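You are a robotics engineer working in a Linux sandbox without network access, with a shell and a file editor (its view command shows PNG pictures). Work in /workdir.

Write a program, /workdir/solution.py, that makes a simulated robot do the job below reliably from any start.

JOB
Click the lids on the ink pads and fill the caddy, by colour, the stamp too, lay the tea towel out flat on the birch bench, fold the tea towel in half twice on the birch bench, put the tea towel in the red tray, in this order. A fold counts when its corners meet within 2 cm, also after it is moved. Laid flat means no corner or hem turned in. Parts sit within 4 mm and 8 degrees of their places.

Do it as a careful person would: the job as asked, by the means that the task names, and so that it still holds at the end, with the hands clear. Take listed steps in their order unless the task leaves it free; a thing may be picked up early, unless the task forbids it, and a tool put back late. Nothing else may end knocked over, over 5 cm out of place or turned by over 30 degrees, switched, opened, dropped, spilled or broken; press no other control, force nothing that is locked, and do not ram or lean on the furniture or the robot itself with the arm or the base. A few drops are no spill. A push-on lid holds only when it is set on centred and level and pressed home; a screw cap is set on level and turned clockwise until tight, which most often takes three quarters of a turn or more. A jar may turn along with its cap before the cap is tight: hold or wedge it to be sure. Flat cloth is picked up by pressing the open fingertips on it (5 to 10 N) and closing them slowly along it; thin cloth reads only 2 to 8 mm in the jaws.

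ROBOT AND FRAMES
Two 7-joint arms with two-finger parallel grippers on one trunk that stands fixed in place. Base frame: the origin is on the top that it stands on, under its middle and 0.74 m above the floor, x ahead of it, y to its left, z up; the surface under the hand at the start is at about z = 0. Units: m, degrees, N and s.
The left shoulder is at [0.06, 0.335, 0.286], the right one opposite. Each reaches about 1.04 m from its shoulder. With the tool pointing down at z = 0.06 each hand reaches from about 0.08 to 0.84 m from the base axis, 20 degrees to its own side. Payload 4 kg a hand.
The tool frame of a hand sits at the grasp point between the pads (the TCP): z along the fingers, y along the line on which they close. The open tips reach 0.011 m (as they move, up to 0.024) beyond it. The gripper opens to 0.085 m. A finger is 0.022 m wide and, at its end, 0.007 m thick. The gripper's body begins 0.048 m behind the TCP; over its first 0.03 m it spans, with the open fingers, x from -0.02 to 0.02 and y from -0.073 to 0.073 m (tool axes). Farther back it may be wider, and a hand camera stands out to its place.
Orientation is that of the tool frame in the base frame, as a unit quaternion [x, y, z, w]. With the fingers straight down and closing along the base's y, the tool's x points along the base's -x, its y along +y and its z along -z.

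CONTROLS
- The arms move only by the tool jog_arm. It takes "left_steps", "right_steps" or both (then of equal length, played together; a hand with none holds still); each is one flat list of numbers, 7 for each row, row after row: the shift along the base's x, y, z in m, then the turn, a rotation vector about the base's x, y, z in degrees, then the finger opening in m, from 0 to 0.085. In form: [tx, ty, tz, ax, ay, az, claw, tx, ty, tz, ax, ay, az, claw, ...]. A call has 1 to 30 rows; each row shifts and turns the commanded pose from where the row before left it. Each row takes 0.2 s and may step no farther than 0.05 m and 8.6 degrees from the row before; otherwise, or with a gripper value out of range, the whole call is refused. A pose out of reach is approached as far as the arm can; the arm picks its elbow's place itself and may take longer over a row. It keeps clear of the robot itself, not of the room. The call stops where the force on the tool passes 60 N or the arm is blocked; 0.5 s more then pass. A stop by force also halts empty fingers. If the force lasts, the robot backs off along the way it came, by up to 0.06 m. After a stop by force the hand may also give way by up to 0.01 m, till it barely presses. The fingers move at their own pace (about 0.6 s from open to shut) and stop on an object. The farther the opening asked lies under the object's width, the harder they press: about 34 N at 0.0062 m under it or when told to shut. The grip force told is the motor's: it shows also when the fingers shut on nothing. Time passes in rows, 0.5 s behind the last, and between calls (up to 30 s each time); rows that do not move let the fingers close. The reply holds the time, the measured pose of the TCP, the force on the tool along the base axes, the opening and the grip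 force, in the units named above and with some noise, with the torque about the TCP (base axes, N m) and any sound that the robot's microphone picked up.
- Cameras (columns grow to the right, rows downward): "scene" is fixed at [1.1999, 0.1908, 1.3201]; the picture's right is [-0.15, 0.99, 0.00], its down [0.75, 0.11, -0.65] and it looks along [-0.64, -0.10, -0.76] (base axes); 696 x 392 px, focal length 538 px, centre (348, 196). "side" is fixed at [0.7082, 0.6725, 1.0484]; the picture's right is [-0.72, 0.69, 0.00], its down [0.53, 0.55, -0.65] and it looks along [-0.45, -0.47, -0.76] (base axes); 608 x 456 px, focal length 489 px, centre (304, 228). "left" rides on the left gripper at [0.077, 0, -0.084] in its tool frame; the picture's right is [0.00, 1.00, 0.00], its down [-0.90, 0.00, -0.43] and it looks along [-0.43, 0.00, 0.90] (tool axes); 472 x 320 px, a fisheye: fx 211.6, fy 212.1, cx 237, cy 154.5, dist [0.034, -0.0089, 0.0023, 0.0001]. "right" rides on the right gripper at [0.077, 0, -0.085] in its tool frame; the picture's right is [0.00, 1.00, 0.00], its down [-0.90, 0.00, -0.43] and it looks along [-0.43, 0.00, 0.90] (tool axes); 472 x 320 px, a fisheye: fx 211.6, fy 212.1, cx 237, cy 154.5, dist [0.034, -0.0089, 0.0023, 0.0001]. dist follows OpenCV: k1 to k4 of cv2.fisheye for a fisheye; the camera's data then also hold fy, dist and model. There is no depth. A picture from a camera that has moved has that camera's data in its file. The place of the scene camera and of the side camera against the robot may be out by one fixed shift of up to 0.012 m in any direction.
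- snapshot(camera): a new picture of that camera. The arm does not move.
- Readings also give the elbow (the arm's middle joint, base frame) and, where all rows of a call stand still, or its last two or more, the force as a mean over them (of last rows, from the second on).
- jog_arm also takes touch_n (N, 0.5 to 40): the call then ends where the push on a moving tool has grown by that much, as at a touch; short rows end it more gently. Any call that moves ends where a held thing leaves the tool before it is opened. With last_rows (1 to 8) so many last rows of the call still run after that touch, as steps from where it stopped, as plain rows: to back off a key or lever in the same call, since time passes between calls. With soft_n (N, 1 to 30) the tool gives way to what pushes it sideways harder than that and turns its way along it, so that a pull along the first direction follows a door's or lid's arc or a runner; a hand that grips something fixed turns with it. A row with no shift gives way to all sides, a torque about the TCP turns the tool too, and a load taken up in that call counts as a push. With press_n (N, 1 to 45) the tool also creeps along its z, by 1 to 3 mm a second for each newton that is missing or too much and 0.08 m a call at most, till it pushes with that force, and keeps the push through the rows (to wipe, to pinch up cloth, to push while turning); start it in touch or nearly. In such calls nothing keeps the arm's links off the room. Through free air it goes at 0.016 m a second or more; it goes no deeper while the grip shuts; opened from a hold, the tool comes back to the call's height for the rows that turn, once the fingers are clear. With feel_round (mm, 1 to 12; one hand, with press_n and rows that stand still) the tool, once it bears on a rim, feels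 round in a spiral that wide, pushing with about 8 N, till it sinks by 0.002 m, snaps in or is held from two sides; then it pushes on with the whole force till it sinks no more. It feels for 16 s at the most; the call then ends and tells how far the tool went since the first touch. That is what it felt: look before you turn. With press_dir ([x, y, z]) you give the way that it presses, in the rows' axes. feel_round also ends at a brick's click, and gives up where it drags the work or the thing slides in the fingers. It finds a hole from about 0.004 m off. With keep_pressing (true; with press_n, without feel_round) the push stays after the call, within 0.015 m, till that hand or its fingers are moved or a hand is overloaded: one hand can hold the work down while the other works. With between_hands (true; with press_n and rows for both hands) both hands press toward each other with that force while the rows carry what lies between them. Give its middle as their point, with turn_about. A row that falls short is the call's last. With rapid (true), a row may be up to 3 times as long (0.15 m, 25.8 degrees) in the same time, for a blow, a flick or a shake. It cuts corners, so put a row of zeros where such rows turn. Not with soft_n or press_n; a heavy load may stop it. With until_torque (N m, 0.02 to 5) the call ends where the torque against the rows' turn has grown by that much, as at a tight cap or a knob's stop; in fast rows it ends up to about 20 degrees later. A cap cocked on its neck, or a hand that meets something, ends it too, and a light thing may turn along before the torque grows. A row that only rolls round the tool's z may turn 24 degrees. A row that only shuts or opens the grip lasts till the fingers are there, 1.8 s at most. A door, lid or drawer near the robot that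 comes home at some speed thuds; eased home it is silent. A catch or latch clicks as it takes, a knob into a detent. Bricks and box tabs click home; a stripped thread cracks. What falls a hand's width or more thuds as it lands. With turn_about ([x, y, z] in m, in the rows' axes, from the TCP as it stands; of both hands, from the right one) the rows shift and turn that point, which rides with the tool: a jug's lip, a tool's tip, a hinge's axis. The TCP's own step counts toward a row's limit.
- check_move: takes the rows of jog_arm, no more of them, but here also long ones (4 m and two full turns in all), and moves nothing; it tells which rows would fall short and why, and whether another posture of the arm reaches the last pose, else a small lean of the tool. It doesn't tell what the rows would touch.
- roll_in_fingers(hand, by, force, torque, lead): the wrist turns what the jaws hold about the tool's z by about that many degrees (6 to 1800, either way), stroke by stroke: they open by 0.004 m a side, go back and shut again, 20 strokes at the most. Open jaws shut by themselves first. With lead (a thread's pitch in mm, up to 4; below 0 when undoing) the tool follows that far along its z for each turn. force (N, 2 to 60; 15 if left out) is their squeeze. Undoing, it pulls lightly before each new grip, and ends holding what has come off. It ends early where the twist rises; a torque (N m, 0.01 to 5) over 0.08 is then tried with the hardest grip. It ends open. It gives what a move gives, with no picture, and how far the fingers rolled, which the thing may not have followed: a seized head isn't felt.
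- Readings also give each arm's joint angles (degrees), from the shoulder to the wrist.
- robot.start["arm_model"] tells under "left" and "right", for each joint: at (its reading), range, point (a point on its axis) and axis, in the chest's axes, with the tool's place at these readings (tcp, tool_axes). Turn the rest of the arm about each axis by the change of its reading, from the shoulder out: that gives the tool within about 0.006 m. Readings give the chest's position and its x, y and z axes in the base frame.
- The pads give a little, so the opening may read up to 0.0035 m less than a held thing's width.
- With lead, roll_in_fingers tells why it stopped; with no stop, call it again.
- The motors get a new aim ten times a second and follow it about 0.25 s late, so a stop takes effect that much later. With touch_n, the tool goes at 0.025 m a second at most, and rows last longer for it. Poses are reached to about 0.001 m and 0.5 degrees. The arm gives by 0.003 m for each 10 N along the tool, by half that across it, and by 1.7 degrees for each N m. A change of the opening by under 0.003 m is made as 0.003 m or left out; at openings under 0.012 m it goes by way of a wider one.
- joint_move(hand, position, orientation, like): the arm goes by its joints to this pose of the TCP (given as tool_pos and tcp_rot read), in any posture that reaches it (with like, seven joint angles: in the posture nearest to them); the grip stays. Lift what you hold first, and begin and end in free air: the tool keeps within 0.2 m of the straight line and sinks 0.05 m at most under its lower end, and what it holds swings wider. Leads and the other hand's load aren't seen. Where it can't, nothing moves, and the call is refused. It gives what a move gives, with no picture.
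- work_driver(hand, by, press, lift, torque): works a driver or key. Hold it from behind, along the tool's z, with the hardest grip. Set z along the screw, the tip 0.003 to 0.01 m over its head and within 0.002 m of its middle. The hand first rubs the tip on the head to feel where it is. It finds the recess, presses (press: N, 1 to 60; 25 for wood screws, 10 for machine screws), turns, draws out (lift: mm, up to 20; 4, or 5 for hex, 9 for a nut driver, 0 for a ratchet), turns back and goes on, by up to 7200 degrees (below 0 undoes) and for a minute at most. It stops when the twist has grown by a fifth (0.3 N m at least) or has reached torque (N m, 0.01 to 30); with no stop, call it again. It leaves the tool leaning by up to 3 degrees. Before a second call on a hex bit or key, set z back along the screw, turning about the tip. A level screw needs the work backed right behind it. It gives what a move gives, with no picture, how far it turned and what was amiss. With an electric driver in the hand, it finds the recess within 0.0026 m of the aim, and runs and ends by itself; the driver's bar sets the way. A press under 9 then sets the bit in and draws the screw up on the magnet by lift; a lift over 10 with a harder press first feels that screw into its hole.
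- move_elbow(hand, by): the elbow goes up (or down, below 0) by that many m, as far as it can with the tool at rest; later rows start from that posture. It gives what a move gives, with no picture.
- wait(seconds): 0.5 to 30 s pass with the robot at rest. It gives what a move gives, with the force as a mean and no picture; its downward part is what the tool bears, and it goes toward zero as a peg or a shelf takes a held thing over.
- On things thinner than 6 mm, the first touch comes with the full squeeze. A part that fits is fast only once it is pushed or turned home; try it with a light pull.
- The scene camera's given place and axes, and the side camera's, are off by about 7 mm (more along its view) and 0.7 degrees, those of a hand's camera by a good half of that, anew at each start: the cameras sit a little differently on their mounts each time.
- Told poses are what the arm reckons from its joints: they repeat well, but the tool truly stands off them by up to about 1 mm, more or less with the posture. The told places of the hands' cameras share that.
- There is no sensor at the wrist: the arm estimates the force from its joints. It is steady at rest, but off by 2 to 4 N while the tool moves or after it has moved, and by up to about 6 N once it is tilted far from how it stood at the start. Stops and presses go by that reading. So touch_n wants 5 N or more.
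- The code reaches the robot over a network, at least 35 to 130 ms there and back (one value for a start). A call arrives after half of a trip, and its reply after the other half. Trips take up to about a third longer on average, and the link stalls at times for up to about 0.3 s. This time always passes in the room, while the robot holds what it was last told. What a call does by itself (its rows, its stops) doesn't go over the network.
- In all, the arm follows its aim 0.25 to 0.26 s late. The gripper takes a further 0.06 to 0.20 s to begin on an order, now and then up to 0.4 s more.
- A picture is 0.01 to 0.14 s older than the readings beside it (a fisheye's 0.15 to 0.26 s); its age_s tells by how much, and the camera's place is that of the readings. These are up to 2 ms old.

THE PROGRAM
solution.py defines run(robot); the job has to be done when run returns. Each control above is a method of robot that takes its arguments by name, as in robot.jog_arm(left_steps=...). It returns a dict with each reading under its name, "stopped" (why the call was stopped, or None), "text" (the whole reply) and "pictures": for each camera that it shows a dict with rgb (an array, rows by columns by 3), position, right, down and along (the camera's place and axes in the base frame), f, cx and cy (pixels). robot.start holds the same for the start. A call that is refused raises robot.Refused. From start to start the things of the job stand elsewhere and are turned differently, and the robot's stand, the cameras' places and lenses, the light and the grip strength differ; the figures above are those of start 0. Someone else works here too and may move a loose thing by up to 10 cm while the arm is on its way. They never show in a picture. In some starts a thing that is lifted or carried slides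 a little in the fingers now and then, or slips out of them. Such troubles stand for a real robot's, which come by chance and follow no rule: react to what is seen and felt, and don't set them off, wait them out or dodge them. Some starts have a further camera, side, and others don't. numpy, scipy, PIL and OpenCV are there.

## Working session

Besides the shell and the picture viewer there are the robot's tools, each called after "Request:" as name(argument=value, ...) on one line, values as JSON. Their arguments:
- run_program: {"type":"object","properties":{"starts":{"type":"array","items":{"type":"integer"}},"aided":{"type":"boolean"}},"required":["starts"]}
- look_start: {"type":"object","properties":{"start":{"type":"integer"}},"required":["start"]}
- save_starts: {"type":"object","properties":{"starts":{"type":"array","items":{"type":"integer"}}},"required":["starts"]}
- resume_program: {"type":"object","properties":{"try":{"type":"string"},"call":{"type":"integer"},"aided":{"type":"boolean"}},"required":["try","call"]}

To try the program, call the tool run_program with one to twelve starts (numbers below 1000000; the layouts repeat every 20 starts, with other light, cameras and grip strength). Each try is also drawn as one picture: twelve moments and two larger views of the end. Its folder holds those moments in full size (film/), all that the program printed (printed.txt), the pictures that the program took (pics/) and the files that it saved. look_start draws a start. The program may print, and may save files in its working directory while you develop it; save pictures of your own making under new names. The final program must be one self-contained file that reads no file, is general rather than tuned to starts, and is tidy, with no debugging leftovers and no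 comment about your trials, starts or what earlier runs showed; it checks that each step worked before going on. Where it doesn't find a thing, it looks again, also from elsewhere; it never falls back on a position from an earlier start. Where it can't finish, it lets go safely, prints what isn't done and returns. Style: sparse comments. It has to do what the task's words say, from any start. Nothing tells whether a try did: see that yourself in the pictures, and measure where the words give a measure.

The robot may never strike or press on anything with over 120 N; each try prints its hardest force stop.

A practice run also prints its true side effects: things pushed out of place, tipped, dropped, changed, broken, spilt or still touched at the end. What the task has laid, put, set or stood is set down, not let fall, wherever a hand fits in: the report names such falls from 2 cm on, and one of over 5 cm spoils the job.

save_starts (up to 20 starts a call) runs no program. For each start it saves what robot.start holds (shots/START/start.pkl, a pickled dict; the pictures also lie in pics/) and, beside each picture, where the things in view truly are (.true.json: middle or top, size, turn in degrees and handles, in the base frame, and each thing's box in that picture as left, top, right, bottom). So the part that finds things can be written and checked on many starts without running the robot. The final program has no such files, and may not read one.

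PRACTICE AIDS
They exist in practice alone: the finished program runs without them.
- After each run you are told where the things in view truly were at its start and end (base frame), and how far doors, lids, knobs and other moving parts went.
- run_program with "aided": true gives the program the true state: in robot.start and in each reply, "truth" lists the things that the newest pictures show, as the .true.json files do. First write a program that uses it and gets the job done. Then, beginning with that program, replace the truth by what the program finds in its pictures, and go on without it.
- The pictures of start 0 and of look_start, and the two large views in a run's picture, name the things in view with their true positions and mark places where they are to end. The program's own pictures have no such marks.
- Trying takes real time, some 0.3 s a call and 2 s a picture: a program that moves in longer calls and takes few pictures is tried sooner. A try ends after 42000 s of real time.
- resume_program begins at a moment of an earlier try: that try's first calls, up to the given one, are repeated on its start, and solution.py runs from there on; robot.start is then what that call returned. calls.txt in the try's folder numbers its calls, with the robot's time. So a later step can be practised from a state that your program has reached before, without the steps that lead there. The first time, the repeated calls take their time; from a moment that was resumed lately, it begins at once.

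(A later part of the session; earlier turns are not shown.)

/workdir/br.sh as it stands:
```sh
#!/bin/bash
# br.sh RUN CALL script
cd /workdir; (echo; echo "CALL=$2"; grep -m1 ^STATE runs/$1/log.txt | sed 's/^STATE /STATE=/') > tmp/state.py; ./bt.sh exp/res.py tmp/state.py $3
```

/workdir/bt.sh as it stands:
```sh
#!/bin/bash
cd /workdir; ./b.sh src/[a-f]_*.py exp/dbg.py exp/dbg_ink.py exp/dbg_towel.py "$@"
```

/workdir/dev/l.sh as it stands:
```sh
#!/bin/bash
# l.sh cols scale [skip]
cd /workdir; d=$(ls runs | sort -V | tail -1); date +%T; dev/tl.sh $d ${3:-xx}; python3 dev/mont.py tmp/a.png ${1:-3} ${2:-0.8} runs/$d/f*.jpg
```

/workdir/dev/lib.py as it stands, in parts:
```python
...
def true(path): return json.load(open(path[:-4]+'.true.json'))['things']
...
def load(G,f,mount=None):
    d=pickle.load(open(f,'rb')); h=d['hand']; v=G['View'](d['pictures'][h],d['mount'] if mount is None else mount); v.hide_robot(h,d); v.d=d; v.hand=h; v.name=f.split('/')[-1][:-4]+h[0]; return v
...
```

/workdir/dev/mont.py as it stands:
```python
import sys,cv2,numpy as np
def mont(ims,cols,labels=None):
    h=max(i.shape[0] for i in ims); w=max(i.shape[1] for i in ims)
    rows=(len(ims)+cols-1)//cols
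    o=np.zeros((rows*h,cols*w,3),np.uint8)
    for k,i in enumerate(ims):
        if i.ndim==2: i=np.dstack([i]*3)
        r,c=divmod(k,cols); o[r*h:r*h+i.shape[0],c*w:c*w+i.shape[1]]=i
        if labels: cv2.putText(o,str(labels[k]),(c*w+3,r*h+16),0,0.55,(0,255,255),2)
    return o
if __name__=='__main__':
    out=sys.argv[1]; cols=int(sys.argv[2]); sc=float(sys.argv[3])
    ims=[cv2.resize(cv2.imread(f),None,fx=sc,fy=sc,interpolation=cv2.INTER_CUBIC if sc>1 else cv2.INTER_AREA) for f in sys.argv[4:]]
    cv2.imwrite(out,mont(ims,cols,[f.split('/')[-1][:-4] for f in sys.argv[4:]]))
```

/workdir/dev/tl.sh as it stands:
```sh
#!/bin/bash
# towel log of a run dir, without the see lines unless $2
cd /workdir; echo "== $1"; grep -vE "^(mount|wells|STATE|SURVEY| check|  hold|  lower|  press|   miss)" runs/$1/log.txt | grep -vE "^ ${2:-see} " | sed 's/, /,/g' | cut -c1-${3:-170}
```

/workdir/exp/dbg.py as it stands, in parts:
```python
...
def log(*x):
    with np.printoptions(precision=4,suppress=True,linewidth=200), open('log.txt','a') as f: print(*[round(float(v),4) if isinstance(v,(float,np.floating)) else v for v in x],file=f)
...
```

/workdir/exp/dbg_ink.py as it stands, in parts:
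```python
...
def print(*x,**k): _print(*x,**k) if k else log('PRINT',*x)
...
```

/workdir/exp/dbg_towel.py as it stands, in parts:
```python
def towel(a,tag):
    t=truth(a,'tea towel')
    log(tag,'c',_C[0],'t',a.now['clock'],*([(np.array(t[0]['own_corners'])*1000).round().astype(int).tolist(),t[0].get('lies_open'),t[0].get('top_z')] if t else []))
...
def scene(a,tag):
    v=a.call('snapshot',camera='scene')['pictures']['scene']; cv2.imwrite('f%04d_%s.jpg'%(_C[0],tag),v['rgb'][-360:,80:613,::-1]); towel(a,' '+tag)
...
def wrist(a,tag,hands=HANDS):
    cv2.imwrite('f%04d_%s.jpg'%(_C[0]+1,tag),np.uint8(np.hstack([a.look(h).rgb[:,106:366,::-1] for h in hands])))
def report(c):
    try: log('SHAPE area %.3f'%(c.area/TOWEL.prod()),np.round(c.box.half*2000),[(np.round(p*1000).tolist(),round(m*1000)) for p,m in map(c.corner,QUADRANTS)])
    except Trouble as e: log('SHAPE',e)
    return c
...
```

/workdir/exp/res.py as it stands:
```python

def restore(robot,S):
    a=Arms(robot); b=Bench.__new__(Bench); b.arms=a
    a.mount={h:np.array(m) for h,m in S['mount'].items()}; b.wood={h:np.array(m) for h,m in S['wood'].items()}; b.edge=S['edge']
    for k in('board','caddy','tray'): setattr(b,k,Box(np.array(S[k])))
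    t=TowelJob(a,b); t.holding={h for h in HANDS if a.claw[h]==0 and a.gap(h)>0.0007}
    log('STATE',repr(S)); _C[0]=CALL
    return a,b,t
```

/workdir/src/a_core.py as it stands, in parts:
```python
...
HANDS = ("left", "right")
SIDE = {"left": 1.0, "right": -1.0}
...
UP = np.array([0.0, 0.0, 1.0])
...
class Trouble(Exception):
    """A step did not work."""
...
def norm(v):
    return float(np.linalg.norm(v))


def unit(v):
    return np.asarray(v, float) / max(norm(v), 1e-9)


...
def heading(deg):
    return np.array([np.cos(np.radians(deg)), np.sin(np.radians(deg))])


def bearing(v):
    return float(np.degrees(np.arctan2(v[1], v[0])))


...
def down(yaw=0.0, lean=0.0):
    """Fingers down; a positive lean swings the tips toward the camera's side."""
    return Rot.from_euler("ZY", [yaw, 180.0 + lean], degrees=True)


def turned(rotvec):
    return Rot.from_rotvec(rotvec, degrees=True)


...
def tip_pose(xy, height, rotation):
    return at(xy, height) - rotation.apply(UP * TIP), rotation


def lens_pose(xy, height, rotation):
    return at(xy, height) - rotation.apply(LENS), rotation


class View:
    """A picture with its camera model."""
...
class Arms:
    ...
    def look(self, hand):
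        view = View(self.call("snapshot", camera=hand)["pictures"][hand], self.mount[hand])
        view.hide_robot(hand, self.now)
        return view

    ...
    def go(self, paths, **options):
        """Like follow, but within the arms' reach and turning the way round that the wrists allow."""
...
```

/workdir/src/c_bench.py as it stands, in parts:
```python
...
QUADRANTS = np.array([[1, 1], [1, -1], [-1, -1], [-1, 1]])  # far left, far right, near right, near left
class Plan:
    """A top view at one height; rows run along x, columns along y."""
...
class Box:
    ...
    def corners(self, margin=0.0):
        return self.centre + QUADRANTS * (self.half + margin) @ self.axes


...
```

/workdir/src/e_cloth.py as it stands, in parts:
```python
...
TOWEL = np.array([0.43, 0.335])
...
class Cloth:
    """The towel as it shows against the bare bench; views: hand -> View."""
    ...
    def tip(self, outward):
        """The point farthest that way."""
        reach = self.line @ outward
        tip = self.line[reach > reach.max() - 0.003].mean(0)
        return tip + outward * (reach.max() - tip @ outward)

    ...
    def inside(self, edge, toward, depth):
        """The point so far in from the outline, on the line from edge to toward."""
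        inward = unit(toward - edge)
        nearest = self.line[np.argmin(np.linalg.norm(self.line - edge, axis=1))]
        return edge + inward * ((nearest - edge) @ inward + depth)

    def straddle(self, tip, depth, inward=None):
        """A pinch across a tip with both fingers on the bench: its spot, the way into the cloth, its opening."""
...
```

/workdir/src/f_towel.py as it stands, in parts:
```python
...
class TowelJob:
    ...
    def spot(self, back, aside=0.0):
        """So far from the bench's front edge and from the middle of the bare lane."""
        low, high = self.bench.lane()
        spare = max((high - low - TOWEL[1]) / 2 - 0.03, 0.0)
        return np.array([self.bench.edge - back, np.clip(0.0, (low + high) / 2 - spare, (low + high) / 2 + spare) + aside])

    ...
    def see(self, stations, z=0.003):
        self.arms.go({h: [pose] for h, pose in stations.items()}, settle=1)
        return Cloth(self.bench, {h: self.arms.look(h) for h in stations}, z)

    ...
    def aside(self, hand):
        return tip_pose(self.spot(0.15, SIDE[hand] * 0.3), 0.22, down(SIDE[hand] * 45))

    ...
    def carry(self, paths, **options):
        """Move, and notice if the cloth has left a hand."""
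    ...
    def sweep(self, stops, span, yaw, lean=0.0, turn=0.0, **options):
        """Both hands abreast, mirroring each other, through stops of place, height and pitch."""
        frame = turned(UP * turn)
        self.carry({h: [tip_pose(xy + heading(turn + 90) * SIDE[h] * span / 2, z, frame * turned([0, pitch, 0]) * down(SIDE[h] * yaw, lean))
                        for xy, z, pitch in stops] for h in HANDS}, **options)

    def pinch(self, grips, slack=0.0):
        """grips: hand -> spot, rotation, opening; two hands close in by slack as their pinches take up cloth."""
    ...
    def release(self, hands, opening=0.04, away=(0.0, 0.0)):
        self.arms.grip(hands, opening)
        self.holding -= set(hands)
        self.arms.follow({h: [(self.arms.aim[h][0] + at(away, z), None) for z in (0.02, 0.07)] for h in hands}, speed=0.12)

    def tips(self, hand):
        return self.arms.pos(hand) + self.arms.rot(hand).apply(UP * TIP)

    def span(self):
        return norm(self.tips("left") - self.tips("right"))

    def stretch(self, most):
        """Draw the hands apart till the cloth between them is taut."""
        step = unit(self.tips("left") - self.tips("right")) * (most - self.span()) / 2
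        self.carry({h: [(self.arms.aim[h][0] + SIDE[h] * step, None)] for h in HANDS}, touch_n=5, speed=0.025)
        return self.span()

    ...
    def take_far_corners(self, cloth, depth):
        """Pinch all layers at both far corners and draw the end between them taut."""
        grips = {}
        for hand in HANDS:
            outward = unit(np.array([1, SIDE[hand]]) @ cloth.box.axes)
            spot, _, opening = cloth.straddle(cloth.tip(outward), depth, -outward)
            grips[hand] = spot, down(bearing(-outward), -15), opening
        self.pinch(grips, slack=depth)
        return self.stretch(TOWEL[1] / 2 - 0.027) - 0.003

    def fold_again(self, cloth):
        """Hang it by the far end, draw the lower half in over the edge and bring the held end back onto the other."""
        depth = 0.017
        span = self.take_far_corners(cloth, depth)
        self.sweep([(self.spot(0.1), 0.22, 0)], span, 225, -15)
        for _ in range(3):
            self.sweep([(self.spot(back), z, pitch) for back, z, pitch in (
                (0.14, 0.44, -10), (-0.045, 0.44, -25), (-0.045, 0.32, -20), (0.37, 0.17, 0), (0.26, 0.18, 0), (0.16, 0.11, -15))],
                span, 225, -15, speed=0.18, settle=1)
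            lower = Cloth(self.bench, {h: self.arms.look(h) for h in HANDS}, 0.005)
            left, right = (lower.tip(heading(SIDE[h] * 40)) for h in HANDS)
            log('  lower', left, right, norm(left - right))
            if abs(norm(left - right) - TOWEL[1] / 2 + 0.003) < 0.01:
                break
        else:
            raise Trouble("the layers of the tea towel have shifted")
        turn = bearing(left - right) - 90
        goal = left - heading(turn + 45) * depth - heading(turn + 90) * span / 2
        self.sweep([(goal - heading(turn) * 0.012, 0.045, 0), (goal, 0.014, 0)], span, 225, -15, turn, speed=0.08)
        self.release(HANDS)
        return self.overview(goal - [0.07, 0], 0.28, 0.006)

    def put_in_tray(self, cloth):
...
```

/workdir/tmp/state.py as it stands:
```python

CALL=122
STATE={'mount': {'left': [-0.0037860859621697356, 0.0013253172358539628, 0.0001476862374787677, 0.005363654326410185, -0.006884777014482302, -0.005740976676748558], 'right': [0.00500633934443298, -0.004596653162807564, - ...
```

View /workdir/tmp/a.png

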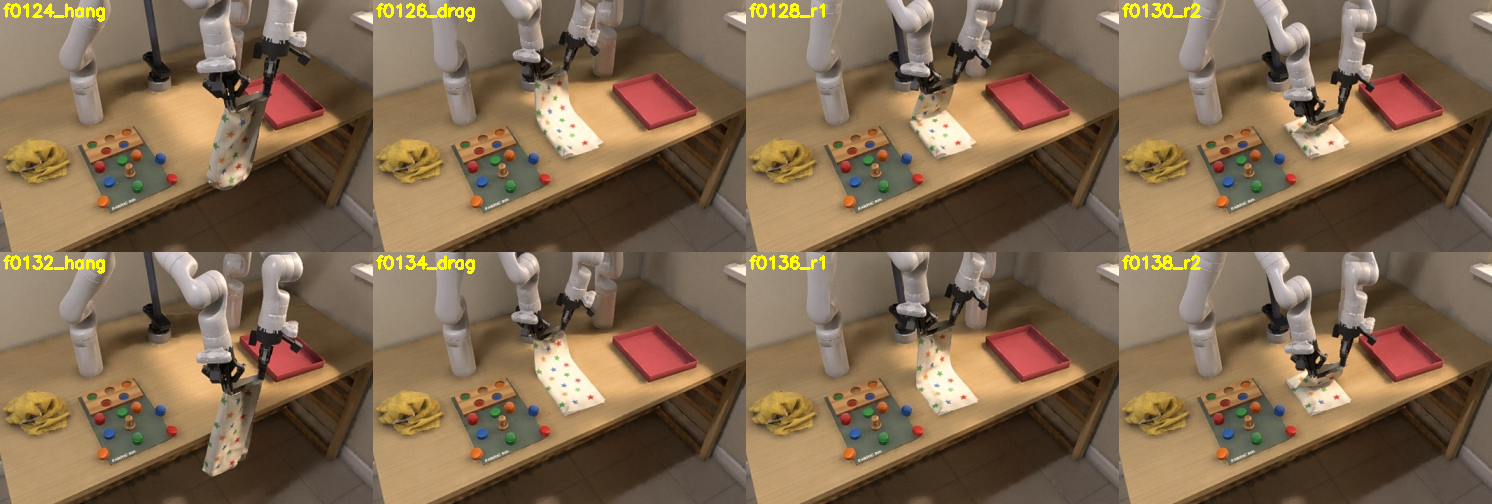

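```bash
cd /workdir && python3 - <<'E'
import re
s=open('src/f_towel.py').read()
a=s.index('        for _ in range(3):\n            self.sweep([(self.spot(back), z, pitch)'); b=s.index('        turn = bearing(left - right) - 90')
s=s[:a]+'''        for allowance in (0.0, 0.002, 0.004):
            self.sweep([(self.spot(back), z, pitch) for back, z, pitch in (
                (0.14, 0.44, -10), (-0.045, 0.44, -25), (-0.045, 0.13, -20), (0.1, 0.09, 0), (0.42, 0.09, 0),
                (0.29, 0.2, 0), (0.145, 0.11, -15))], span, 225, -15, speed=0.18, settle=1)
            lower = Cloth(self.bench, {h: self.arms.look(h) for h in HANDS}, 0.005)
            (left, notch), (right, _) = map(lower.corner, QUADRANTS[:2])
            log('  LOWER', left, right, norm(left - right), notch, [lower.tip(heading(SIDE[h] * 40)) for h in HANDS])
            if abs(norm(left - right) - TOWEL[1] / 2 + 0.002) < 0.007 + allowance and notch < 0.006 + allowance:
                break
        else:
            raise Trouble("the layers of the tea towel have shifted")
        left, right = (lower.tip(heading(SIDE[h] * 40)) for h in HANDS)
'''+s[b:]
open('src/f_towel.py','w').write(s)
E
cat > exp/r_b.py <<'E'
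def run(robot):
    a,b,t=restore(robot,STATE)
    try:
        f=t.take_far_corners; t.take_far_corners=lambda c,d:t.span()-0.003
        c=report(t.fold_again(None)); t.take_far_corners=f; scene(a,'folded')
        t.put_in_tray(c)
        a.go({'right':[t.aside('right')]}); a.go({'left':[lens_pose(b.tray.centre,0.28,down(150,20))]}); wrist(a,'end',['left']); scene(a,'end')
    except Trouble as e: log('TROUBLE',e); scene(a,'trouble')
E
sed -i 's/self.pinch(grips, slack=depth)/self.pinch(grips, slack=0.028)/' src/f_towel.py; ./br.sh 033_start11 122 exp/r_b.py
```

```text
(no output)
```

Request:
resume_program(try="033_start11", call=122, aided=true)

```text
start 11: the program ran to its end; ended at 294 s after 28 calls; force stops 0; side effects: none; picture: runs/035_start11/film.png
truly, at the start (base frame, m): round ink pad middle [0.345, -0.393, 0.02], turned -172.0 degrees; round ink pad middle [0.408, -0.196, 0.018], turned -162.0 degrees; round ink pad middle [0.484, -0.315, 0.02], turned 90.0 degrees; round ink pad middle [0.357, -0.264, 0.02], turned 3.0 degrees; star stamp middle [0.418, -0.315, 0.031], turned 90.0 degrees; ink pad lid middle [0.505, -0.206, 0.014], turned 121.0 degrees; ink pad lid middle [0.418, -0.387, 0.014], turned -90.0 degrees; ink pad lid middle [0.352, -0.315, 0.014], turned -90.0 degrees; ink pad lid middle [0.482, -0.43, 0.013], turned 125.0 degrees; tea towel middle [0.352, 0.021, 0.022], its own corners [[0.455, 0.097, 0.001], [0.362, 0.045, 0.001], [0.251, 0.071, 0.001], [0.42, -0.04, 0.001]], 20% lying open; birch bench top [0.165, 0.03, 0.0], turned 90.0 degrees; towel tray top [0.353, 0.378, 0.004], turned 84.0 degrees; ink board middle [0.36, -0.315, 0.003], turned 90.0 degrees; ink caddy middle [0.258,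 -0.315, 0.013], turned 90.0 degrees; red tray middle [0.353, 0.378, 0.018], turned 84.0 degrees
truly, at the end (base frame, m): round ink pad middle [0.345, -0.393, 0.02], turned -172.0 degrees; round ink pad middle [0.408, -0.196, 0.018], turned -162.0 degrees; round ink pad middle [0.484, -0.315, 0.02], turned 90.0 degrees; round ink pad middle [0.357, -0.264, 0.02], turned 3.0 degrees; star stamp middle [0.418, -0.315, 0.031], turned 90.0 degrees; ink pad lid middle [0.505, -0.203, 0.014], turned 122.0 degrees; ink pad lid middle [0.418, -0.387, 0.014], turned -90.0 degrees; ink pad lid middle [0.352, -0.315, 0.014], turned -90.0 degrees; ink pad lid middle [0.482, -0.43, 0.013], turned 125.0 degrees; tea towel middle [0.348, 0.358, 0.017], its own corners [[0.474, 0.432, 0.011], [0.475, 0.429, 0.011], [0.299, 0.296, 0.005], [0.36, 0.307, 0.005]], 22% lying open; birch bench top [0.165, 0.03, 0.0], turned 90.0 degrees; towel tray top [0.353, 0.378, 0.004], turned 84.0 degrees; red tray middle [0.353, 0.378, 0.018], turned 84.0 degrees; ink board middle [0.36, -0.315, 0.003], turned 90.0 degrees; ink caddy middle [0.258, -0.315, 0.013], turned 90.0 degrees; yellow t-shirt middle [0.209, -0.57, 0.032], its own corners (two of the hem, then the upper outer ends) [[0.205, -0.491, 0.001], [0.213, -0.563, 0.001], [0.111, -0.619, 0.001], [0.286, -0.515, 0.001]], the middle of its top edge [0.187, -0.654, 0.005], 20% lying open
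```

```bash
cd /workdir && dev/l.sh 3 0.9
```

```text
09:08:35
== 035_start11
 see c 127 t 250.3 [[419,74,117],[420,70,111],[473,56,1],[477,51,1]] 0.25 0.126
  LOWER [0.48   0.0551] [ 0.4642 -0.1124] 0.1682 0.0035 [array([0.4762,0.054 ]),array([ 0.4646,-0.1085])]
   tips [[464.0,43.0,14.0],[455.0,-74.0,14.0]]
 see c 133 t 259.7 [[482,59,10],[484,51,8],[474,56,1],[479,51,1]] 0.25 0.039
SHAPE area 0.248 [215. 178.] [([480.0,54.0],-2),([466.0,-113.0],4),([265.0,-101.0],2),([267.0,67.0],3)]
 folded c 134 t 259.7 [[482,59,10],[484,51,8],[474,56,1],[479,51,1]] 0.25 0.039
 pinch c 138 [('l',[462.0,47.0],-138,73,0.0035),('r',[451.0,-97.0],132,75,0.0032)]
 stretch 0.1199 [0.0035,0.0032] [-2.1 -2.2  0.8]
k4 c 141 t 272.2 [[476,50,39],[474,47,35],[476,49,1],[484,37,1]] 0.22 0.068
 elbow 144 l 0.02 [0.37 0.33 0.57] [0.35 0.39 0.59] 1.4
   tips [[444.0,426.0,14.0],[433.0,309.0,14.0]]
 end c 150 t 294.1 [[474,432,11],[475,429,11],[299,296,5],[360,307,5]] 0.22 0.059
```

View /workdir/tmp/a.png

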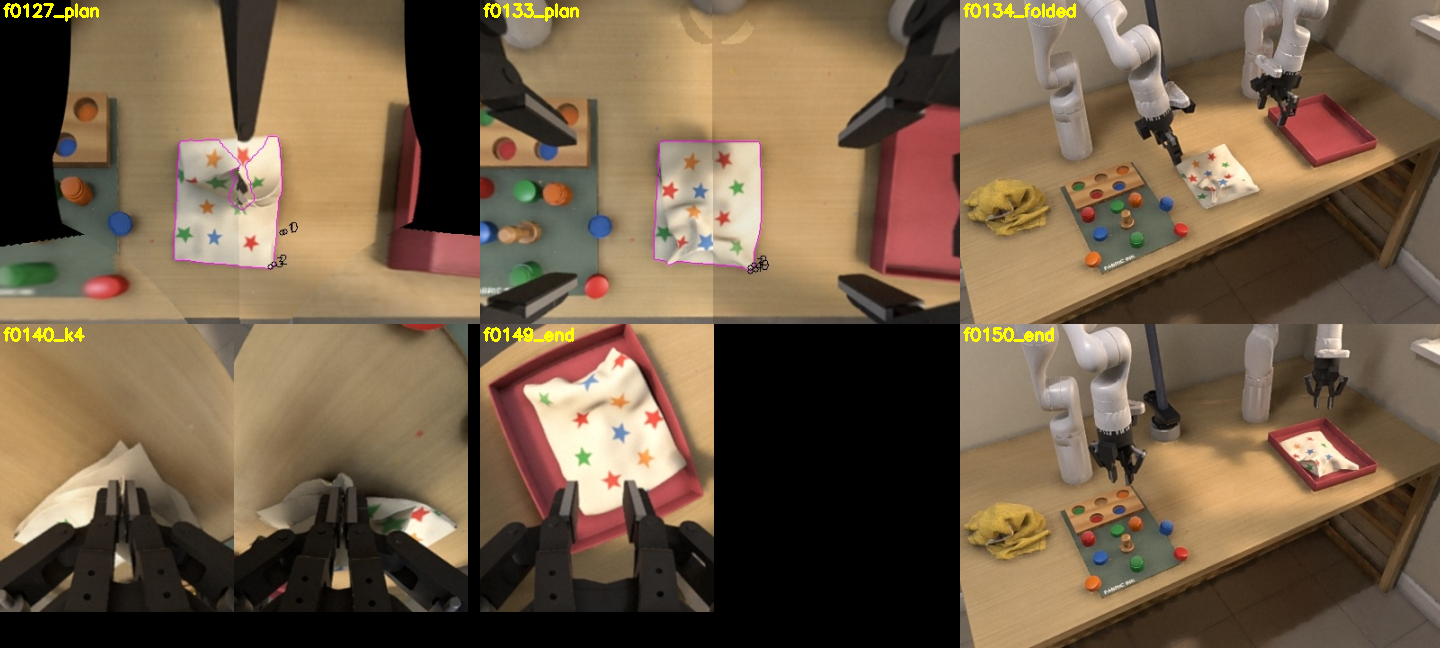

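```bash
cd /workdir && cat > exp/r_b.py <<'E'
def take(self, cloth, depth, lean=4):
    a=self.arms
    a.go({"right":[lens_pose(cloth.box.centre+[0.1,-0.2],0.25,down(135,0))]})
    for hand in HANDS:
        outward = unit(np.array([1, SIDE[hand]]) @ cloth.box.axes)
        tip = cloth.tip(outward)
        if self.holding:
            self.carry({"left": [tip_pose(spot - 0.02 * cloth.box.axes[1], 0.012, down(225, -22))]})
            cloth = self.see({hand: lens_pose(tip + outward * 0.06, 0.2, down(bearing(-outward)))}, 0.005)
            tip = cloth.tip(outward)
        spot, _, opening = cloth.straddle(tip, depth, -outward)
        self.pinch({hand: (spot, down(bearing(-outward), lean), opening)})
        wrist(a,'p'+hand); towel(a,'p')
    middle=(self.tips("left")+self.tips("right"))[:2]/2
    self.sweep([(middle,0.03,0)],0.11,225,-15)
    return self.stretch(TOWEL[1] / 2 - 0.027) - 0.003
TowelJob.take_far_corners=take
def run(robot):
    a,b,t=restore(robot,STATE)
    try:
        c=Cloth(b,{h:a.look(h) for h in HANDS},0.006)
        t.put_in_tray(c)
        a.go({'right':[t.aside('right')]}); a.go({'left':[lens_pose(b.tray.centre,0.28,down(150,20))]}); wrist(a,'end',['left']); scene(a,'end')
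    except Trouble as e: log('TROUBLE',e); scene(a,'trouble')
E
./br.sh 035_start11 134 exp/r_b.py
```

```text
(no output)
```

Request:
resume_program(try="035_start11", call=134, aided=true)

```text
start 11: the program ran to its end; ended at 320 s after 32 calls; force stops 0; side effects: none; picture: runs/036_start11/film.png
truly, at the start (base frame, m): round ink pad middle [0.345, -0.393, 0.02], turned -172.0 degrees; round ink pad middle [0.408, -0.196, 0.018], turned -162.0 degrees; round ink pad middle [0.484, -0.315, 0.02], turned 90.0 degrees; round ink pad middle [0.357, -0.264, 0.02], turned 3.0 degrees; star stamp middle [0.418, -0.315, 0.031], turned 90.0 degrees; ink pad lid middle [0.505, -0.206, 0.014], turned 121.0 degrees; ink pad lid middle [0.418, -0.387, 0.014], turned -90.0 degrees; ink pad lid middle [0.352, -0.315, 0.014], turned -90.0 degrees; ink pad lid middle [0.482, -0.43, 0.013], turned 125.0 degrees; tea towel middle [0.352, 0.021, 0.022], its own corners [[0.455, 0.097, 0.001], [0.362, 0.045, 0.001], [0.251, 0.071, 0.001], [0.42, -0.04, 0.001]], 20% lying open; birch bench top [0.165, 0.03, 0.0], turned 90.0 degrees; towel tray top [0.353, 0.378, 0.004], turned 84.0 degrees; ink board middle [0.36, -0.315, 0.003], turned 90.0 degrees; ink caddy middle [0.258, -0.315, 0.013], turned 90.0 degrees; red tray middle [0.353, 0.378, 0.018], turned 84.0 degrees
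truly, at the end (base frame, m): round ink pad middle [0.345, -0.393, 0.02], turned -172.0 degrees; round ink pad middle [0.408, -0.196, 0.018], turned -162.0 degrees; round ink pad middle [0.484, -0.315, 0.02], turned 90.0 degrees; round ink pad middle [0.357, -0.264, 0.02], turned 3.0 degrees; star stamp middle [0.418, -0.315, 0.031], turned 90.0 degrees; ink pad lid middle [0.505, -0.203, 0.014], turned 122.0 degrees; ink pad lid middle [0.418, -0.387, 0.014], turned -90.0 degrees; ink pad lid middle [0.352, -0.315, 0.014], turned -90.0 degrees; ink pad lid middle [0.482, -0.43, 0.013], turned 125.0 degrees; tea towel middle [0.371, 0.369, 0.014], its own corners [[0.483, 0.435, 0.005], [0.477, 0.442, 0.006], [0.449, 0.438, 0.005], [0.445, 0.43, 0.006]], 24% lying open; birch bench top [0.165, 0.03, 0.0], turned 90.0 degrees; towel tray top [0.353, 0.378, 0.004], turned 84.0 degrees; red tray middle [0.353, 0.378, 0.018], turned 84.0 degrees; ink board middle [0.36, -0.315, 0.003], turned 90.0 degrees; ink caddy middle [0.258, -0.315, 0.013], turned 90.0 degrees; yellow t-shirt middle [0.209, -0.57, 0.032], its own corners (two of the hem, then the upper outer ends) [[0.205, -0.491, 0.001], [0.213, -0.563, 0.001], [0.111, -0.619, 0.001], [0.286, -0.515, 0.001]], the middle of its top edge [0.187, -0.654, 0.005], 20% lying open
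```

```bash
cd /workdir && dev/l.sh 3 0.9
```

```text
09:16:45
== 036_start11
 see c 136 t 260.0 [[482,59,10],[484,51,8],[474,56,1],[479,51,1]] 0.25 0.039
 pinch c 142 [('l',[465.0,46.0],-138,68,0.0041)]
p c 144 t 279.3 [[478,59,42],[477,55,38],[468,49,23],[468,47,26]] 0.24 0.064
 see c 147 t 283.4 [[477,43,13],[475,38,12],[462,27,3],[463,27,6]] 0.24 0.052
 pinch c 151 [('r',[464.0,-98.0],132,85,0.0081)]
p c 153 t 294.3 [[477,43,13],[475,38,12],[462,27,3],[463,27,6]] 0.2 0.064
 stretch 0.1351 [0.0041,0.0075] [-0.9 -1.2 -0.2]
k4 c 157 t 297.5 [[476,48,34],[475,43,31],[462,33,21],[463,32,24]] 0.2 0.071
 elbow 160 l 0.02 [0.37 0.35 0.57] [0.36 0.37 0.58] 1.0
   tips [[445.0,434.0,14.0],[434.0,302.0,14.0]]
 end c 166 t 319.7 [[483,435,5],[477,442,6],[449,438,5],[445,430,6]] 0.24 0.048
```

View /workdir/tmp/a.png

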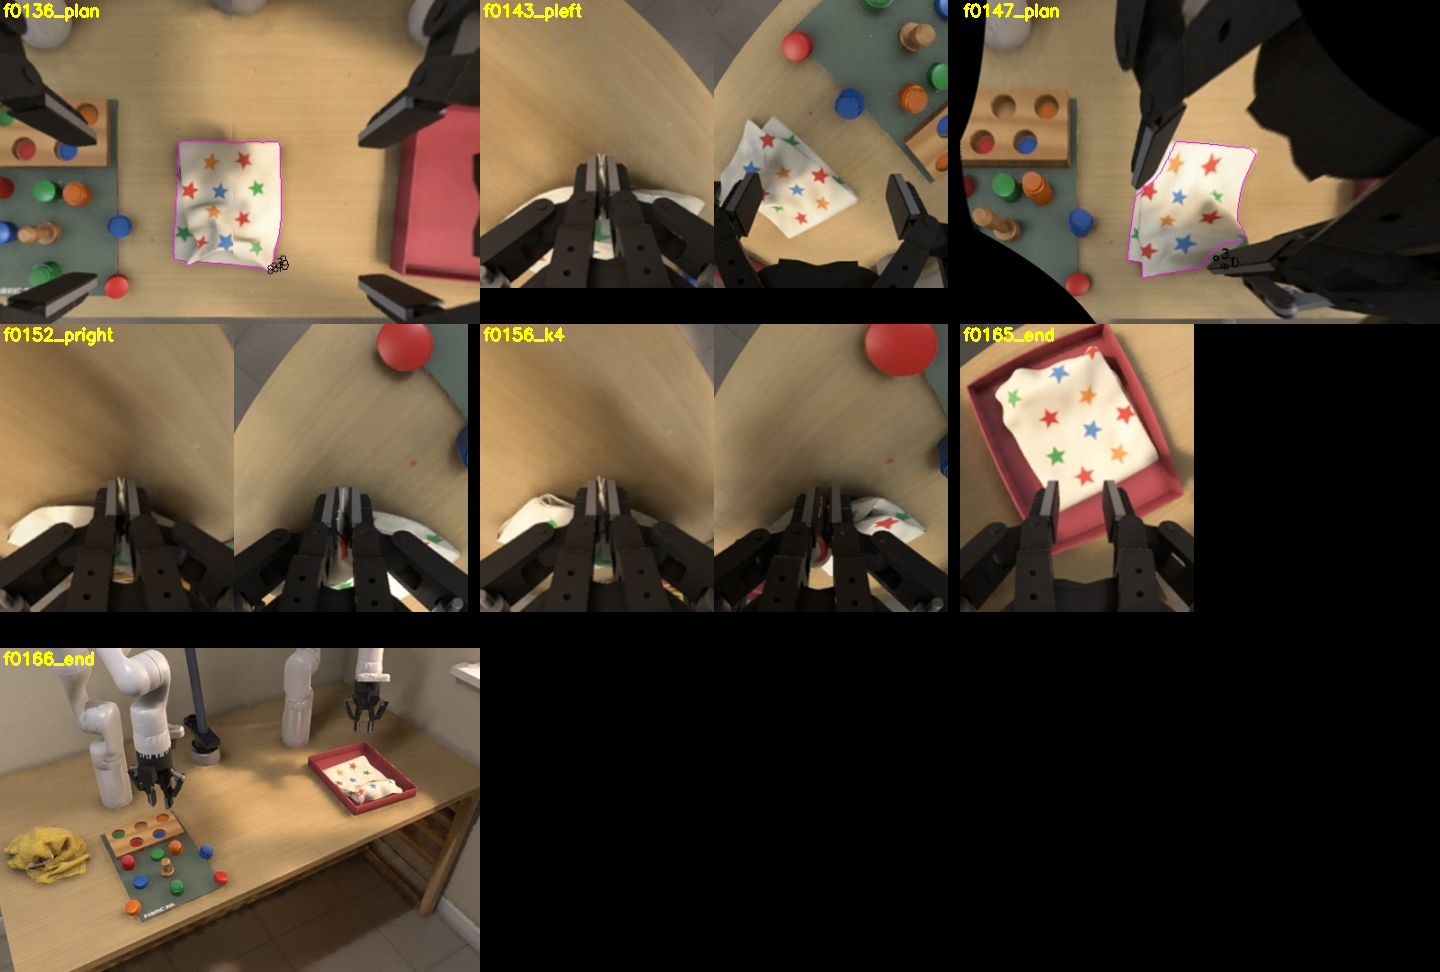

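```bash
cd /workdir && python3 - <<'E'
s=open('src/f_towel.py').read()
s=s.replace("(0.29, 0.2, 0), (0.145, 0.11, -15))]","(0.3, 0.19, 0), (0.18, 0.11, -15))]")
s=s.replace("goal = left - heading(turn + 45) * depth - heading(turn + 90) * span / 2","goal = left - heading(turn + 36) * 0.021 - heading(turn + 90) * span / 2")
s=s.replace("[(goal - heading(turn) * 0.012, 0.045, 0), (goal, 0.014, 0)]","[(goal - heading(turn) * 0.02, 0.045, -15), (goal, 0.016, -25)]")
open('src/f_towel.py','w').write(s)
E
cat > exp/r_b.py <<'E'
def lay(self, yaw, grip, length=0.215, pitch=0):
    tray=self.bench.tray; h="left"; a=self.arms; turn=bearing(tray.axes[0]); start=self.tips(h)[:2]
    self.carry({h:[tip_pose(start+[0.04,0],0.13,a.aim[h][1]),tip_pose(start+[0.12,0],length+0.06,a.aim[h][1])]},speed=0.12)
    scene(a,'hang')
    self.carry({h:[tip_pose(tray.centre+tray.axes[0]*x,z,down(yaw+turn)) for x,z in ((0.19,length+0.06),(0.19,length-grip+0.012),(0.12,length-grip),(0.0,0.11),(-0.07,0.04),(grip-length/2-0.008,0.014))]},speed=0.12)
    towel(a,'laid'); self.release([h],0.05)
def run(robot):
    a,b,t=restore(robot,STATE)
    try:
        t.take_far_corners=lambda c,d:t.span()-0.003
        c=report(t.fold_again(None)); scene(a,'folded')
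        a.go({'right':[t.aside('right')]})
        x=c.box.axes[0]; near=c.inside(c.box.centre-x*c.box.half[0],c.box.centre,0.012)
        t.pinch({'left':(near,down(bearing(-x)),0.05)}); towel(a,'p')
        lay(t,180,0.012)
        a.go({'left':[lens_pose(b.tray.centre,0.28,down(150,20))]}); wrist(a,'end',['left']); scene(a,'end')
    except Trouble as e: log('TROUBLE',e); scene(a,'trouble')
E
./br.sh 033_start11 122 exp/r_b.py
```

```text
(no output)
```

Request:
resume_program(try="033_start11", call=122, aided=true)

```text
start 11: the program ran to its end; ended at 293 s after 27 calls; force stops 0; side effects: none; picture: runs/037_start11/film.png
truly, at the start (base frame, m): round ink pad middle [0.345, -0.393, 0.02], turned -172.0 degrees; round ink pad middle [0.408, -0.196, 0.018], turned -162.0 degrees; round ink pad middle [0.484, -0.315, 0.02], turned 90.0 degrees; round ink pad middle [0.357, -0.264, 0.02], turned 3.0 degrees; star stamp middle [0.418, -0.315, 0.031], turned 90.0 degrees; ink pad lid middle [0.505, -0.206, 0.014], turned 121.0 degrees; ink pad lid middle [0.418, -0.387, 0.014], turned -90.0 degrees; ink pad lid middle [0.352, -0.315, 0.014], turned -90.0 degrees; ink pad lid middle [0.482, -0.43, 0.013], turned 125.0 degrees; tea towel middle [0.352, 0.021, 0.022], its own corners [[0.455, 0.097, 0.001], [0.362, 0.045, 0.001], [0.251, 0.071, 0.001], [0.42, -0.04, 0.001]], 20% lying open; birch bench top [0.165, 0.03, 0.0], turned 90.0 degrees; towel tray top [0.353, 0.378, 0.004], turned 84.0 degrees; ink board middle [0.36, -0.315, 0.003], turned 90.0 degrees; ink caddy middle [0.258, -0.315, 0.013], turned 90.0 degrees; red tray middle [0.353, 0.378, 0.018], turned 84.0 degrees
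truly, at the end (base frame, m): round ink pad middle [0.345, -0.393, 0.02], turned -172.0 degrees; round ink pad middle [0.408, -0.196, 0.018], turned -162.0 degrees; round ink pad middle [0.484, -0.315, 0.02], turned 90.0 degrees; round ink pad middle [0.357, -0.264, 0.02], turned 3.0 degrees; star stamp middle [0.418, -0.315, 0.031], turned 90.0 degrees; ink pad lid middle [0.505, -0.203, 0.014], turned 122.0 degrees; ink pad lid middle [0.418, -0.387, 0.014], turned -90.0 degrees; ink pad lid middle [0.352, -0.315, 0.014], turned -90.0 degrees; ink pad lid middle [0.482, -0.43, 0.013], turned 125.0 degrees; tea towel middle [0.367, 0.368, 0.017], its own corners [[0.489, 0.328, 0.057], [0.412, 0.438, 0.009], [0.422, 0.408, 0.009], [0.521, 0.289, 0.024]], 28% lying open; birch bench top [0.165, 0.03, 0.0], turned 90.0 degrees; towel tray top [0.353, 0.378, 0.004], turned 84.0 degrees; red tray middle [0.353, 0.378, 0.018], turned 84.0 degrees; ink board middle [0.36, -0.315, 0.003], turned 90.0 degrees; ink caddy middle [0.258, -0.315, 0.013], turned 90.0 degrees; yellow t-shirt middle [0.209, -0.57, 0.032], its own corners (two of the hem, then the upper outer ends) [[0.205, -0.491, 0.001], [0.213, -0.563, 0.001], [0.111, -0.619, 0.001], [0.286, -0.515, 0.001]], the middle of its top edge [0.187, -0.654, 0.005], 20% lying open
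```

```bash
cd /workdir && dev/l.sh 3 0.8
```

```text
09:24:22
== 037_start11
 see c 127 t 250.3 [[383,74,117],[385,70,111],[473,56,1],[477,51,1]] 0.26 0.125
  LOWER [0.4799 0.0552] [ 0.4649 -0.1125] 0.1683 0.0043 [array([0.4758,0.0535]),array([ 0.4646,-0.1085])]
   tips [[457.0,43.0,16.0],[450.0,-73.0,17.0]]
 see c 133 t 259.8 [[478,56,10],[479,47,8],[477,54,1],[482,49,1]] 0.26 0.033
SHAPE area 0.255 [220. 173.] [([481.0,52.0],1),([465.0,-115.0],4),([254.0,-98.0],3),([265.0,70.0],2)]
 folded c 134 t 259.8 [[478,56,10],[479,47,8],[477,54,1],[482,49,1]] 0.26 0.033
 pinch c 140 [('l',[270.0,-15.0],176,50,0.002)]
p c 140 t 275.5 [[462,59,7],[453,54,9],[463,56,1],[468,50,1]] 0.23 0.055
 hang c 142 t 279.1 [[391,-74,1],[451,14,105],[408,-12,43],[392,-59,1]] 0.13 0.285
laid c 144 t 288.6 [[489,328,58],[412,436,10],[422,407,9],[517,289,17]] 0.28 0.058
 end c 149 t 292.9 [[489,328,57],[412,438,9],[422,408,9],[521,289,24]] 0.28 0.057
```

View /workdir/tmp/a.png

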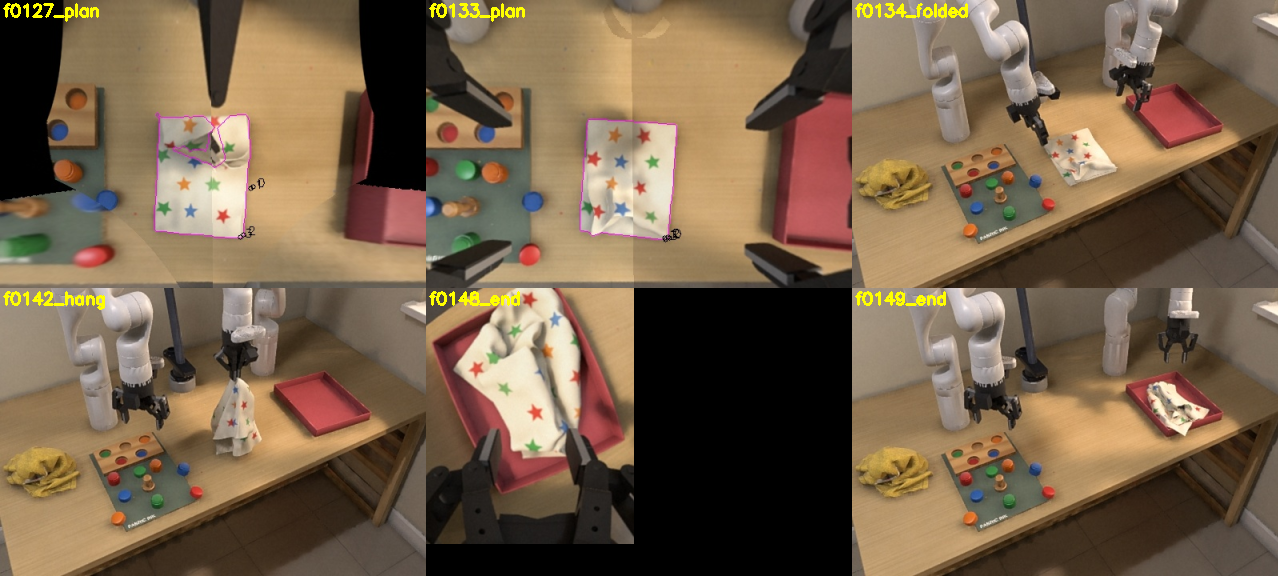

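```bash
cd /workdir && cat > exp/r_b.py <<'E'
def run(robot):
    a,b,t=restore(robot,STATE)
    try:
        c=Cloth(b,{h:a.look(h) for h in HANDS},0.006); depth=0.016; tray=b.tray
        YAW={'left':135,'right':42}; turn=bearing(c.box.axes[0]); grips={}
        for h in HANDS:
            outward=unit(np.array([-1,SIDE[h]])@c.box.axes)
            spot,_,opening=c.straddle(c.tip(outward),depth,-outward)
            grips[h]=spot,down(YAW[h]+turn),opening
        t.pinch(grips,slack=0.02); wrist(a,'p'); towel(a,'p')
        span=t.stretch(0.145)-0.003
        def S(stops,turn,v=0.12):
            t.carry({h:[tip_pose(xy+heading(turn+90)*SIDE[h]*span/2,z,turned(UP*turn)*turned([0,p,0])*down(YAW[h])) for xy,z,p in stops] for h in HANDS},speed=v)
        start=(t.tips('left')+t.tips('right'))[:2]/2; L=0.215
        S([(start+[0.04,0],0.13,0),(start+[0.12,0],L+0.06,0)],turn); scene(a,'hang')
        S([(tray.centre+tray.axes[0]*x,z,p) for x,z,p in ((0.11,L+0.06,0),(0.115,L,0),(0.05,0.75*L,0),(-0.05,0.35*L,10),(-0.105,0.016,20))],bearing(tray.axes[0]))
        scene(a,'laid'); t.release(HANDS,0.035)
        a.go({'right':[t.aside('right')]}); a.go({'left':[lens_pose(b.tray.centre,0.28,down(150,20))]}); wrist(a,'end',['left']); scene(a,'end')
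    except Trouble as e: log('TROUBLE',e); scene(a,'trouble')
E
./br.sh 037_start11 134 exp/r_b.py
```

```text
(no output)
```

Request:
resume_program(try="037_start11", call=134, aided=true)

```text
start 11: the program ran to its end; ended at 295 s after 21 calls; force stops 0; side effects: none; picture: runs/038_start11/film.png
truly, at the start (base frame, m): round ink pad middle [0.345, -0.393, 0.02], turned -172.0 degrees; round ink pad middle [0.408, -0.196, 0.018], turned -162.0 degrees; round ink pad middle [0.484, -0.315, 0.02], turned 90.0 degrees; round ink pad middle [0.357, -0.264, 0.02], turned 3.0 degrees; star stamp middle [0.418, -0.315, 0.031], turned 90.0 degrees; ink pad lid middle [0.505, -0.206, 0.014], turned 121.0 degrees; ink pad lid middle [0.418, -0.387, 0.014], turned -90.0 degrees; ink pad lid middle [0.352, -0.315, 0.014], turned -90.0 degrees; ink pad lid middle [0.482, -0.43, 0.013], turned 125.0 degrees; tea towel middle [0.352, 0.021, 0.022], its own corners [[0.455, 0.097, 0.001], [0.362, 0.045, 0.001], [0.251, 0.071, 0.001], [0.42, -0.04, 0.001]], 20% lying open; birch bench top [0.165, 0.03, 0.0], turned 90.0 degrees; towel tray top [0.353, 0.378, 0.004], turned 84.0 degrees; ink board middle [0.36, -0.315, 0.003], turned 90.0 degrees; ink caddy middle [0.258, -0.315, 0.013], turned 90.0 degrees; red tray middle [0.353, 0.378, 0.018], turned 84.0 degrees
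truly, at the end (base frame, m): round ink pad middle [0.345, -0.393, 0.02], turned -172.0 degrees; round ink pad middle [0.408, -0.196, 0.018], turned -162.0 degrees; round ink pad middle [0.484, -0.315, 0.02], turned 90.0 degrees; round ink pad middle [0.357, -0.264, 0.02], turned 3.0 degrees; star stamp middle [0.418, -0.315, 0.031], turned 90.0 degrees; ink pad lid middle [0.505, -0.203, 0.014], turned 122.0 degrees; ink pad lid middle [0.418, -0.387, 0.014], turned -90.0 degrees; ink pad lid middle [0.352, -0.315, 0.014], turned -90.0 degrees; ink pad lid middle [0.482, -0.43, 0.013], turned 125.0 degrees; tea towel middle [0.321, 0.379, 0.014], its own corners [[0.431, 0.455, 0.005], [0.418, 0.465, 0.01], [0.427, 0.406, 0.005], [0.409, 0.433, 0.005]], 24% lying open; birch bench top [0.165, 0.03, 0.0], turned 90.0 degrees; towel tray top [0.352, 0.378, 0.004], turned 84.0 degrees; red tray middle [0.352, 0.378, 0.018], turned 84.0 degrees; ink board middle [0.36, -0.315, 0.003], turned 90.0 degrees; ink caddy middle [0.258, -0.315, 0.013], turned 90.0 degrees; yellow t-shirt middle [0.209, -0.57, 0.032], its own corners (two of the hem, then the upper outer ends) [[0.205, -0.491, 0.001], [0.213, -0.563, 0.001], [0.111, -0.619, 0.001], [0.286, -0.515, 0.001]], the middle of its top edge [0.187, -0.654, 0.005], 20% lying open
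```

```bash
cd /workdir && dev/l.sh 3 0.8
```

```text
09:31:19
== 038_start11
 see c 136 t 260.1 [[478,56,10],[479,47,8],[477,54,1],[482,49,1]] 0.26 0.033
 pinch c 141 [('l',[278.0,57.0],130,69,0.0035),('r',[267.0,-85.0],37,73,0.0043)]
p c 143 t 272.1 [[453,62,6],[452,53,7],[456,55,1],[458,52,2]] 0.21 0.073
 stretch 0.1262 [0.0035,0.0043] [-1.3 -1.3 -0.2]
 hang c 146 t 277.0 [[426,57,126],[425,67,144],[426,20,86],[411,44,118]] 0.08 0.314
 laid c 149 t 286.1 [[428,455,5],[416,465,9],[426,406,5],[407,433,5]] 0.21 0.054
   tips [[247.0,449.0,16.0],[233.0,327.0,13.0]]
 end c 155 t 294.6 [[431,455,5],[418,465,10],[427,406,5],[409,433,5]] 0.24 0.042
```

View /workdir/tmp/a.png

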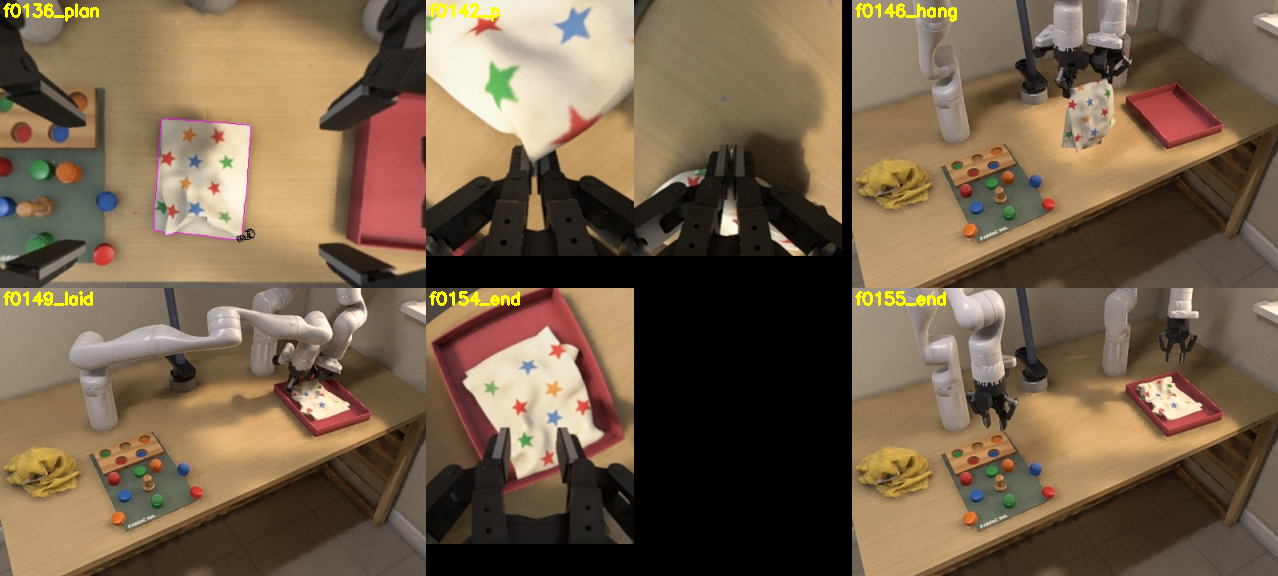

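```bash
cd /workdir
cp src/f_towel.py exp/f_towel_straddle.py; cat dev/lib.py; python3 - <<'E'
import json,glob,pickle,sys
sys.path.insert(0,'dev')
from lib import *
ims=[]
for s in range(20):
    T=json.load(open(glob.glob(f'shots/{s}/pics/*scene.true.json')[0])); T=T if isinstance(T,list) else T['things']
    b=[t for t in T if t['name']=='birch bench'][0]; r=[t for t in T if t['name']=='red tray'][0]
    if s==0: print(b)
    print(s,[b[k] for k in b if k in('centre','top','turn','yaw_deg','yaw')],[r[k] for k in r if k in('centre','turn','yaw_deg','yaw')],end=' | ')
    st=pickle.load(open(f'shots/{s}/start.pkl','rb')); v=View(st['pictures']['left'])
    ims.append(np.uint8(Plan(v,(0.58,0.0),(0.1,0.25),0,0.002).rgb[...,::-1]))
cv2.imwrite('tmp/a.png',np.vstack([np.hstack(ims[i:i+5]) for i in range(0,20,5)]))
E
```

```text
import sys,json,glob,pickle,cv2,numpy as np
sys.path.insert(0,'/workdir/dev')
from mont import mont
np.set_printoptions(precision=4,suppress=True,linewidth=200)
def src(*fs):
    g={}
    exec(compile(''.join(open('/workdir/'+f).read() for f in fs),'src','exec'),g); return g
def pic(path):
    d=json.load(open(path[:-4]+'.json')); d['rgb']=cv2.imread(path)[...,::-1]; return d
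def true(path): return json.load(open(path[:-4]+'.true.json'))['things']
def show(ims,cols,labels=None,scale=1,out='/workdir/tmp/a.png'):
    ims=[i.astype(np.uint8)*255 if i.dtype==bool else np.clip(i,0,255).astype(np.uint8) for i in ims]
    ims=[i[...,::-1] if i.ndim==3 else i for i in ims]
    if scale!=1: ims=[cv2.resize(i,None,fx=scale,fy=scale,interpolation=cv2.INTER_CUBIC if scale>1 else cv2.INTER_AREA) for i in ims]
    cv2.imwrite(out,mont(ims,cols,labels))
def load(G,f,mount=None):
    d=pickle.load(open(f,'rb')); h=d['hand']; v=G['View'](d['pictures'][h],d['mount'] if mount is None else mount); v.hide_robot(h,d); v.d=d; v.hand=h; v.name=f.split('/')[-1][:-4]+h[0]; return v
def views(G,run): return [load(G,f) for f in sorted(glob.glob(f'/workdir/runs/{run}/v*.pkl'))]
def edge(im,m,c):
    im=np.ascontiguousarray(np.clip(im,0,255).astype(np.uint8)); cv2.drawContours(im,cv2.findContours(m.astype(np.uint8),cv2.RETR_LIST,1)[0],-1,c); return im
def bench_of(G,run):
    import re
    S=eval(re.search(r'^STATE (.*)',open(f'/workdir/runs/{run}/log.txt').read(),re.M)[1]); b=G['Bench'].__new__(G['Bench'])
    b.wood={h:np.array(m) for h,m in S['wood'].items()}; b.edge=S['edge']
    for k in('board','caddy','tray'): setattr(b,k,G['Box'](np.array(S[k])))
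    return b
ALL=lambda:src(*sorted(f[9:] for f in glob.glob('/workdir/src/[a-f]_*.py')))
{'name': 'birch bench', 'top': [0.165, 0.03, 0.0], 'size': [1.46, 0.78], 'yaw': 90.0}
0 [[0.165, 0.03, 0.0], 90.0] [[0.301, 0.362, 0.018], 81.0] | Traceback (most recent call last):
  File "<stdin>", line 10, in <module>
NameError: name 'View' is not defined. Did you mean: 'views'?
```

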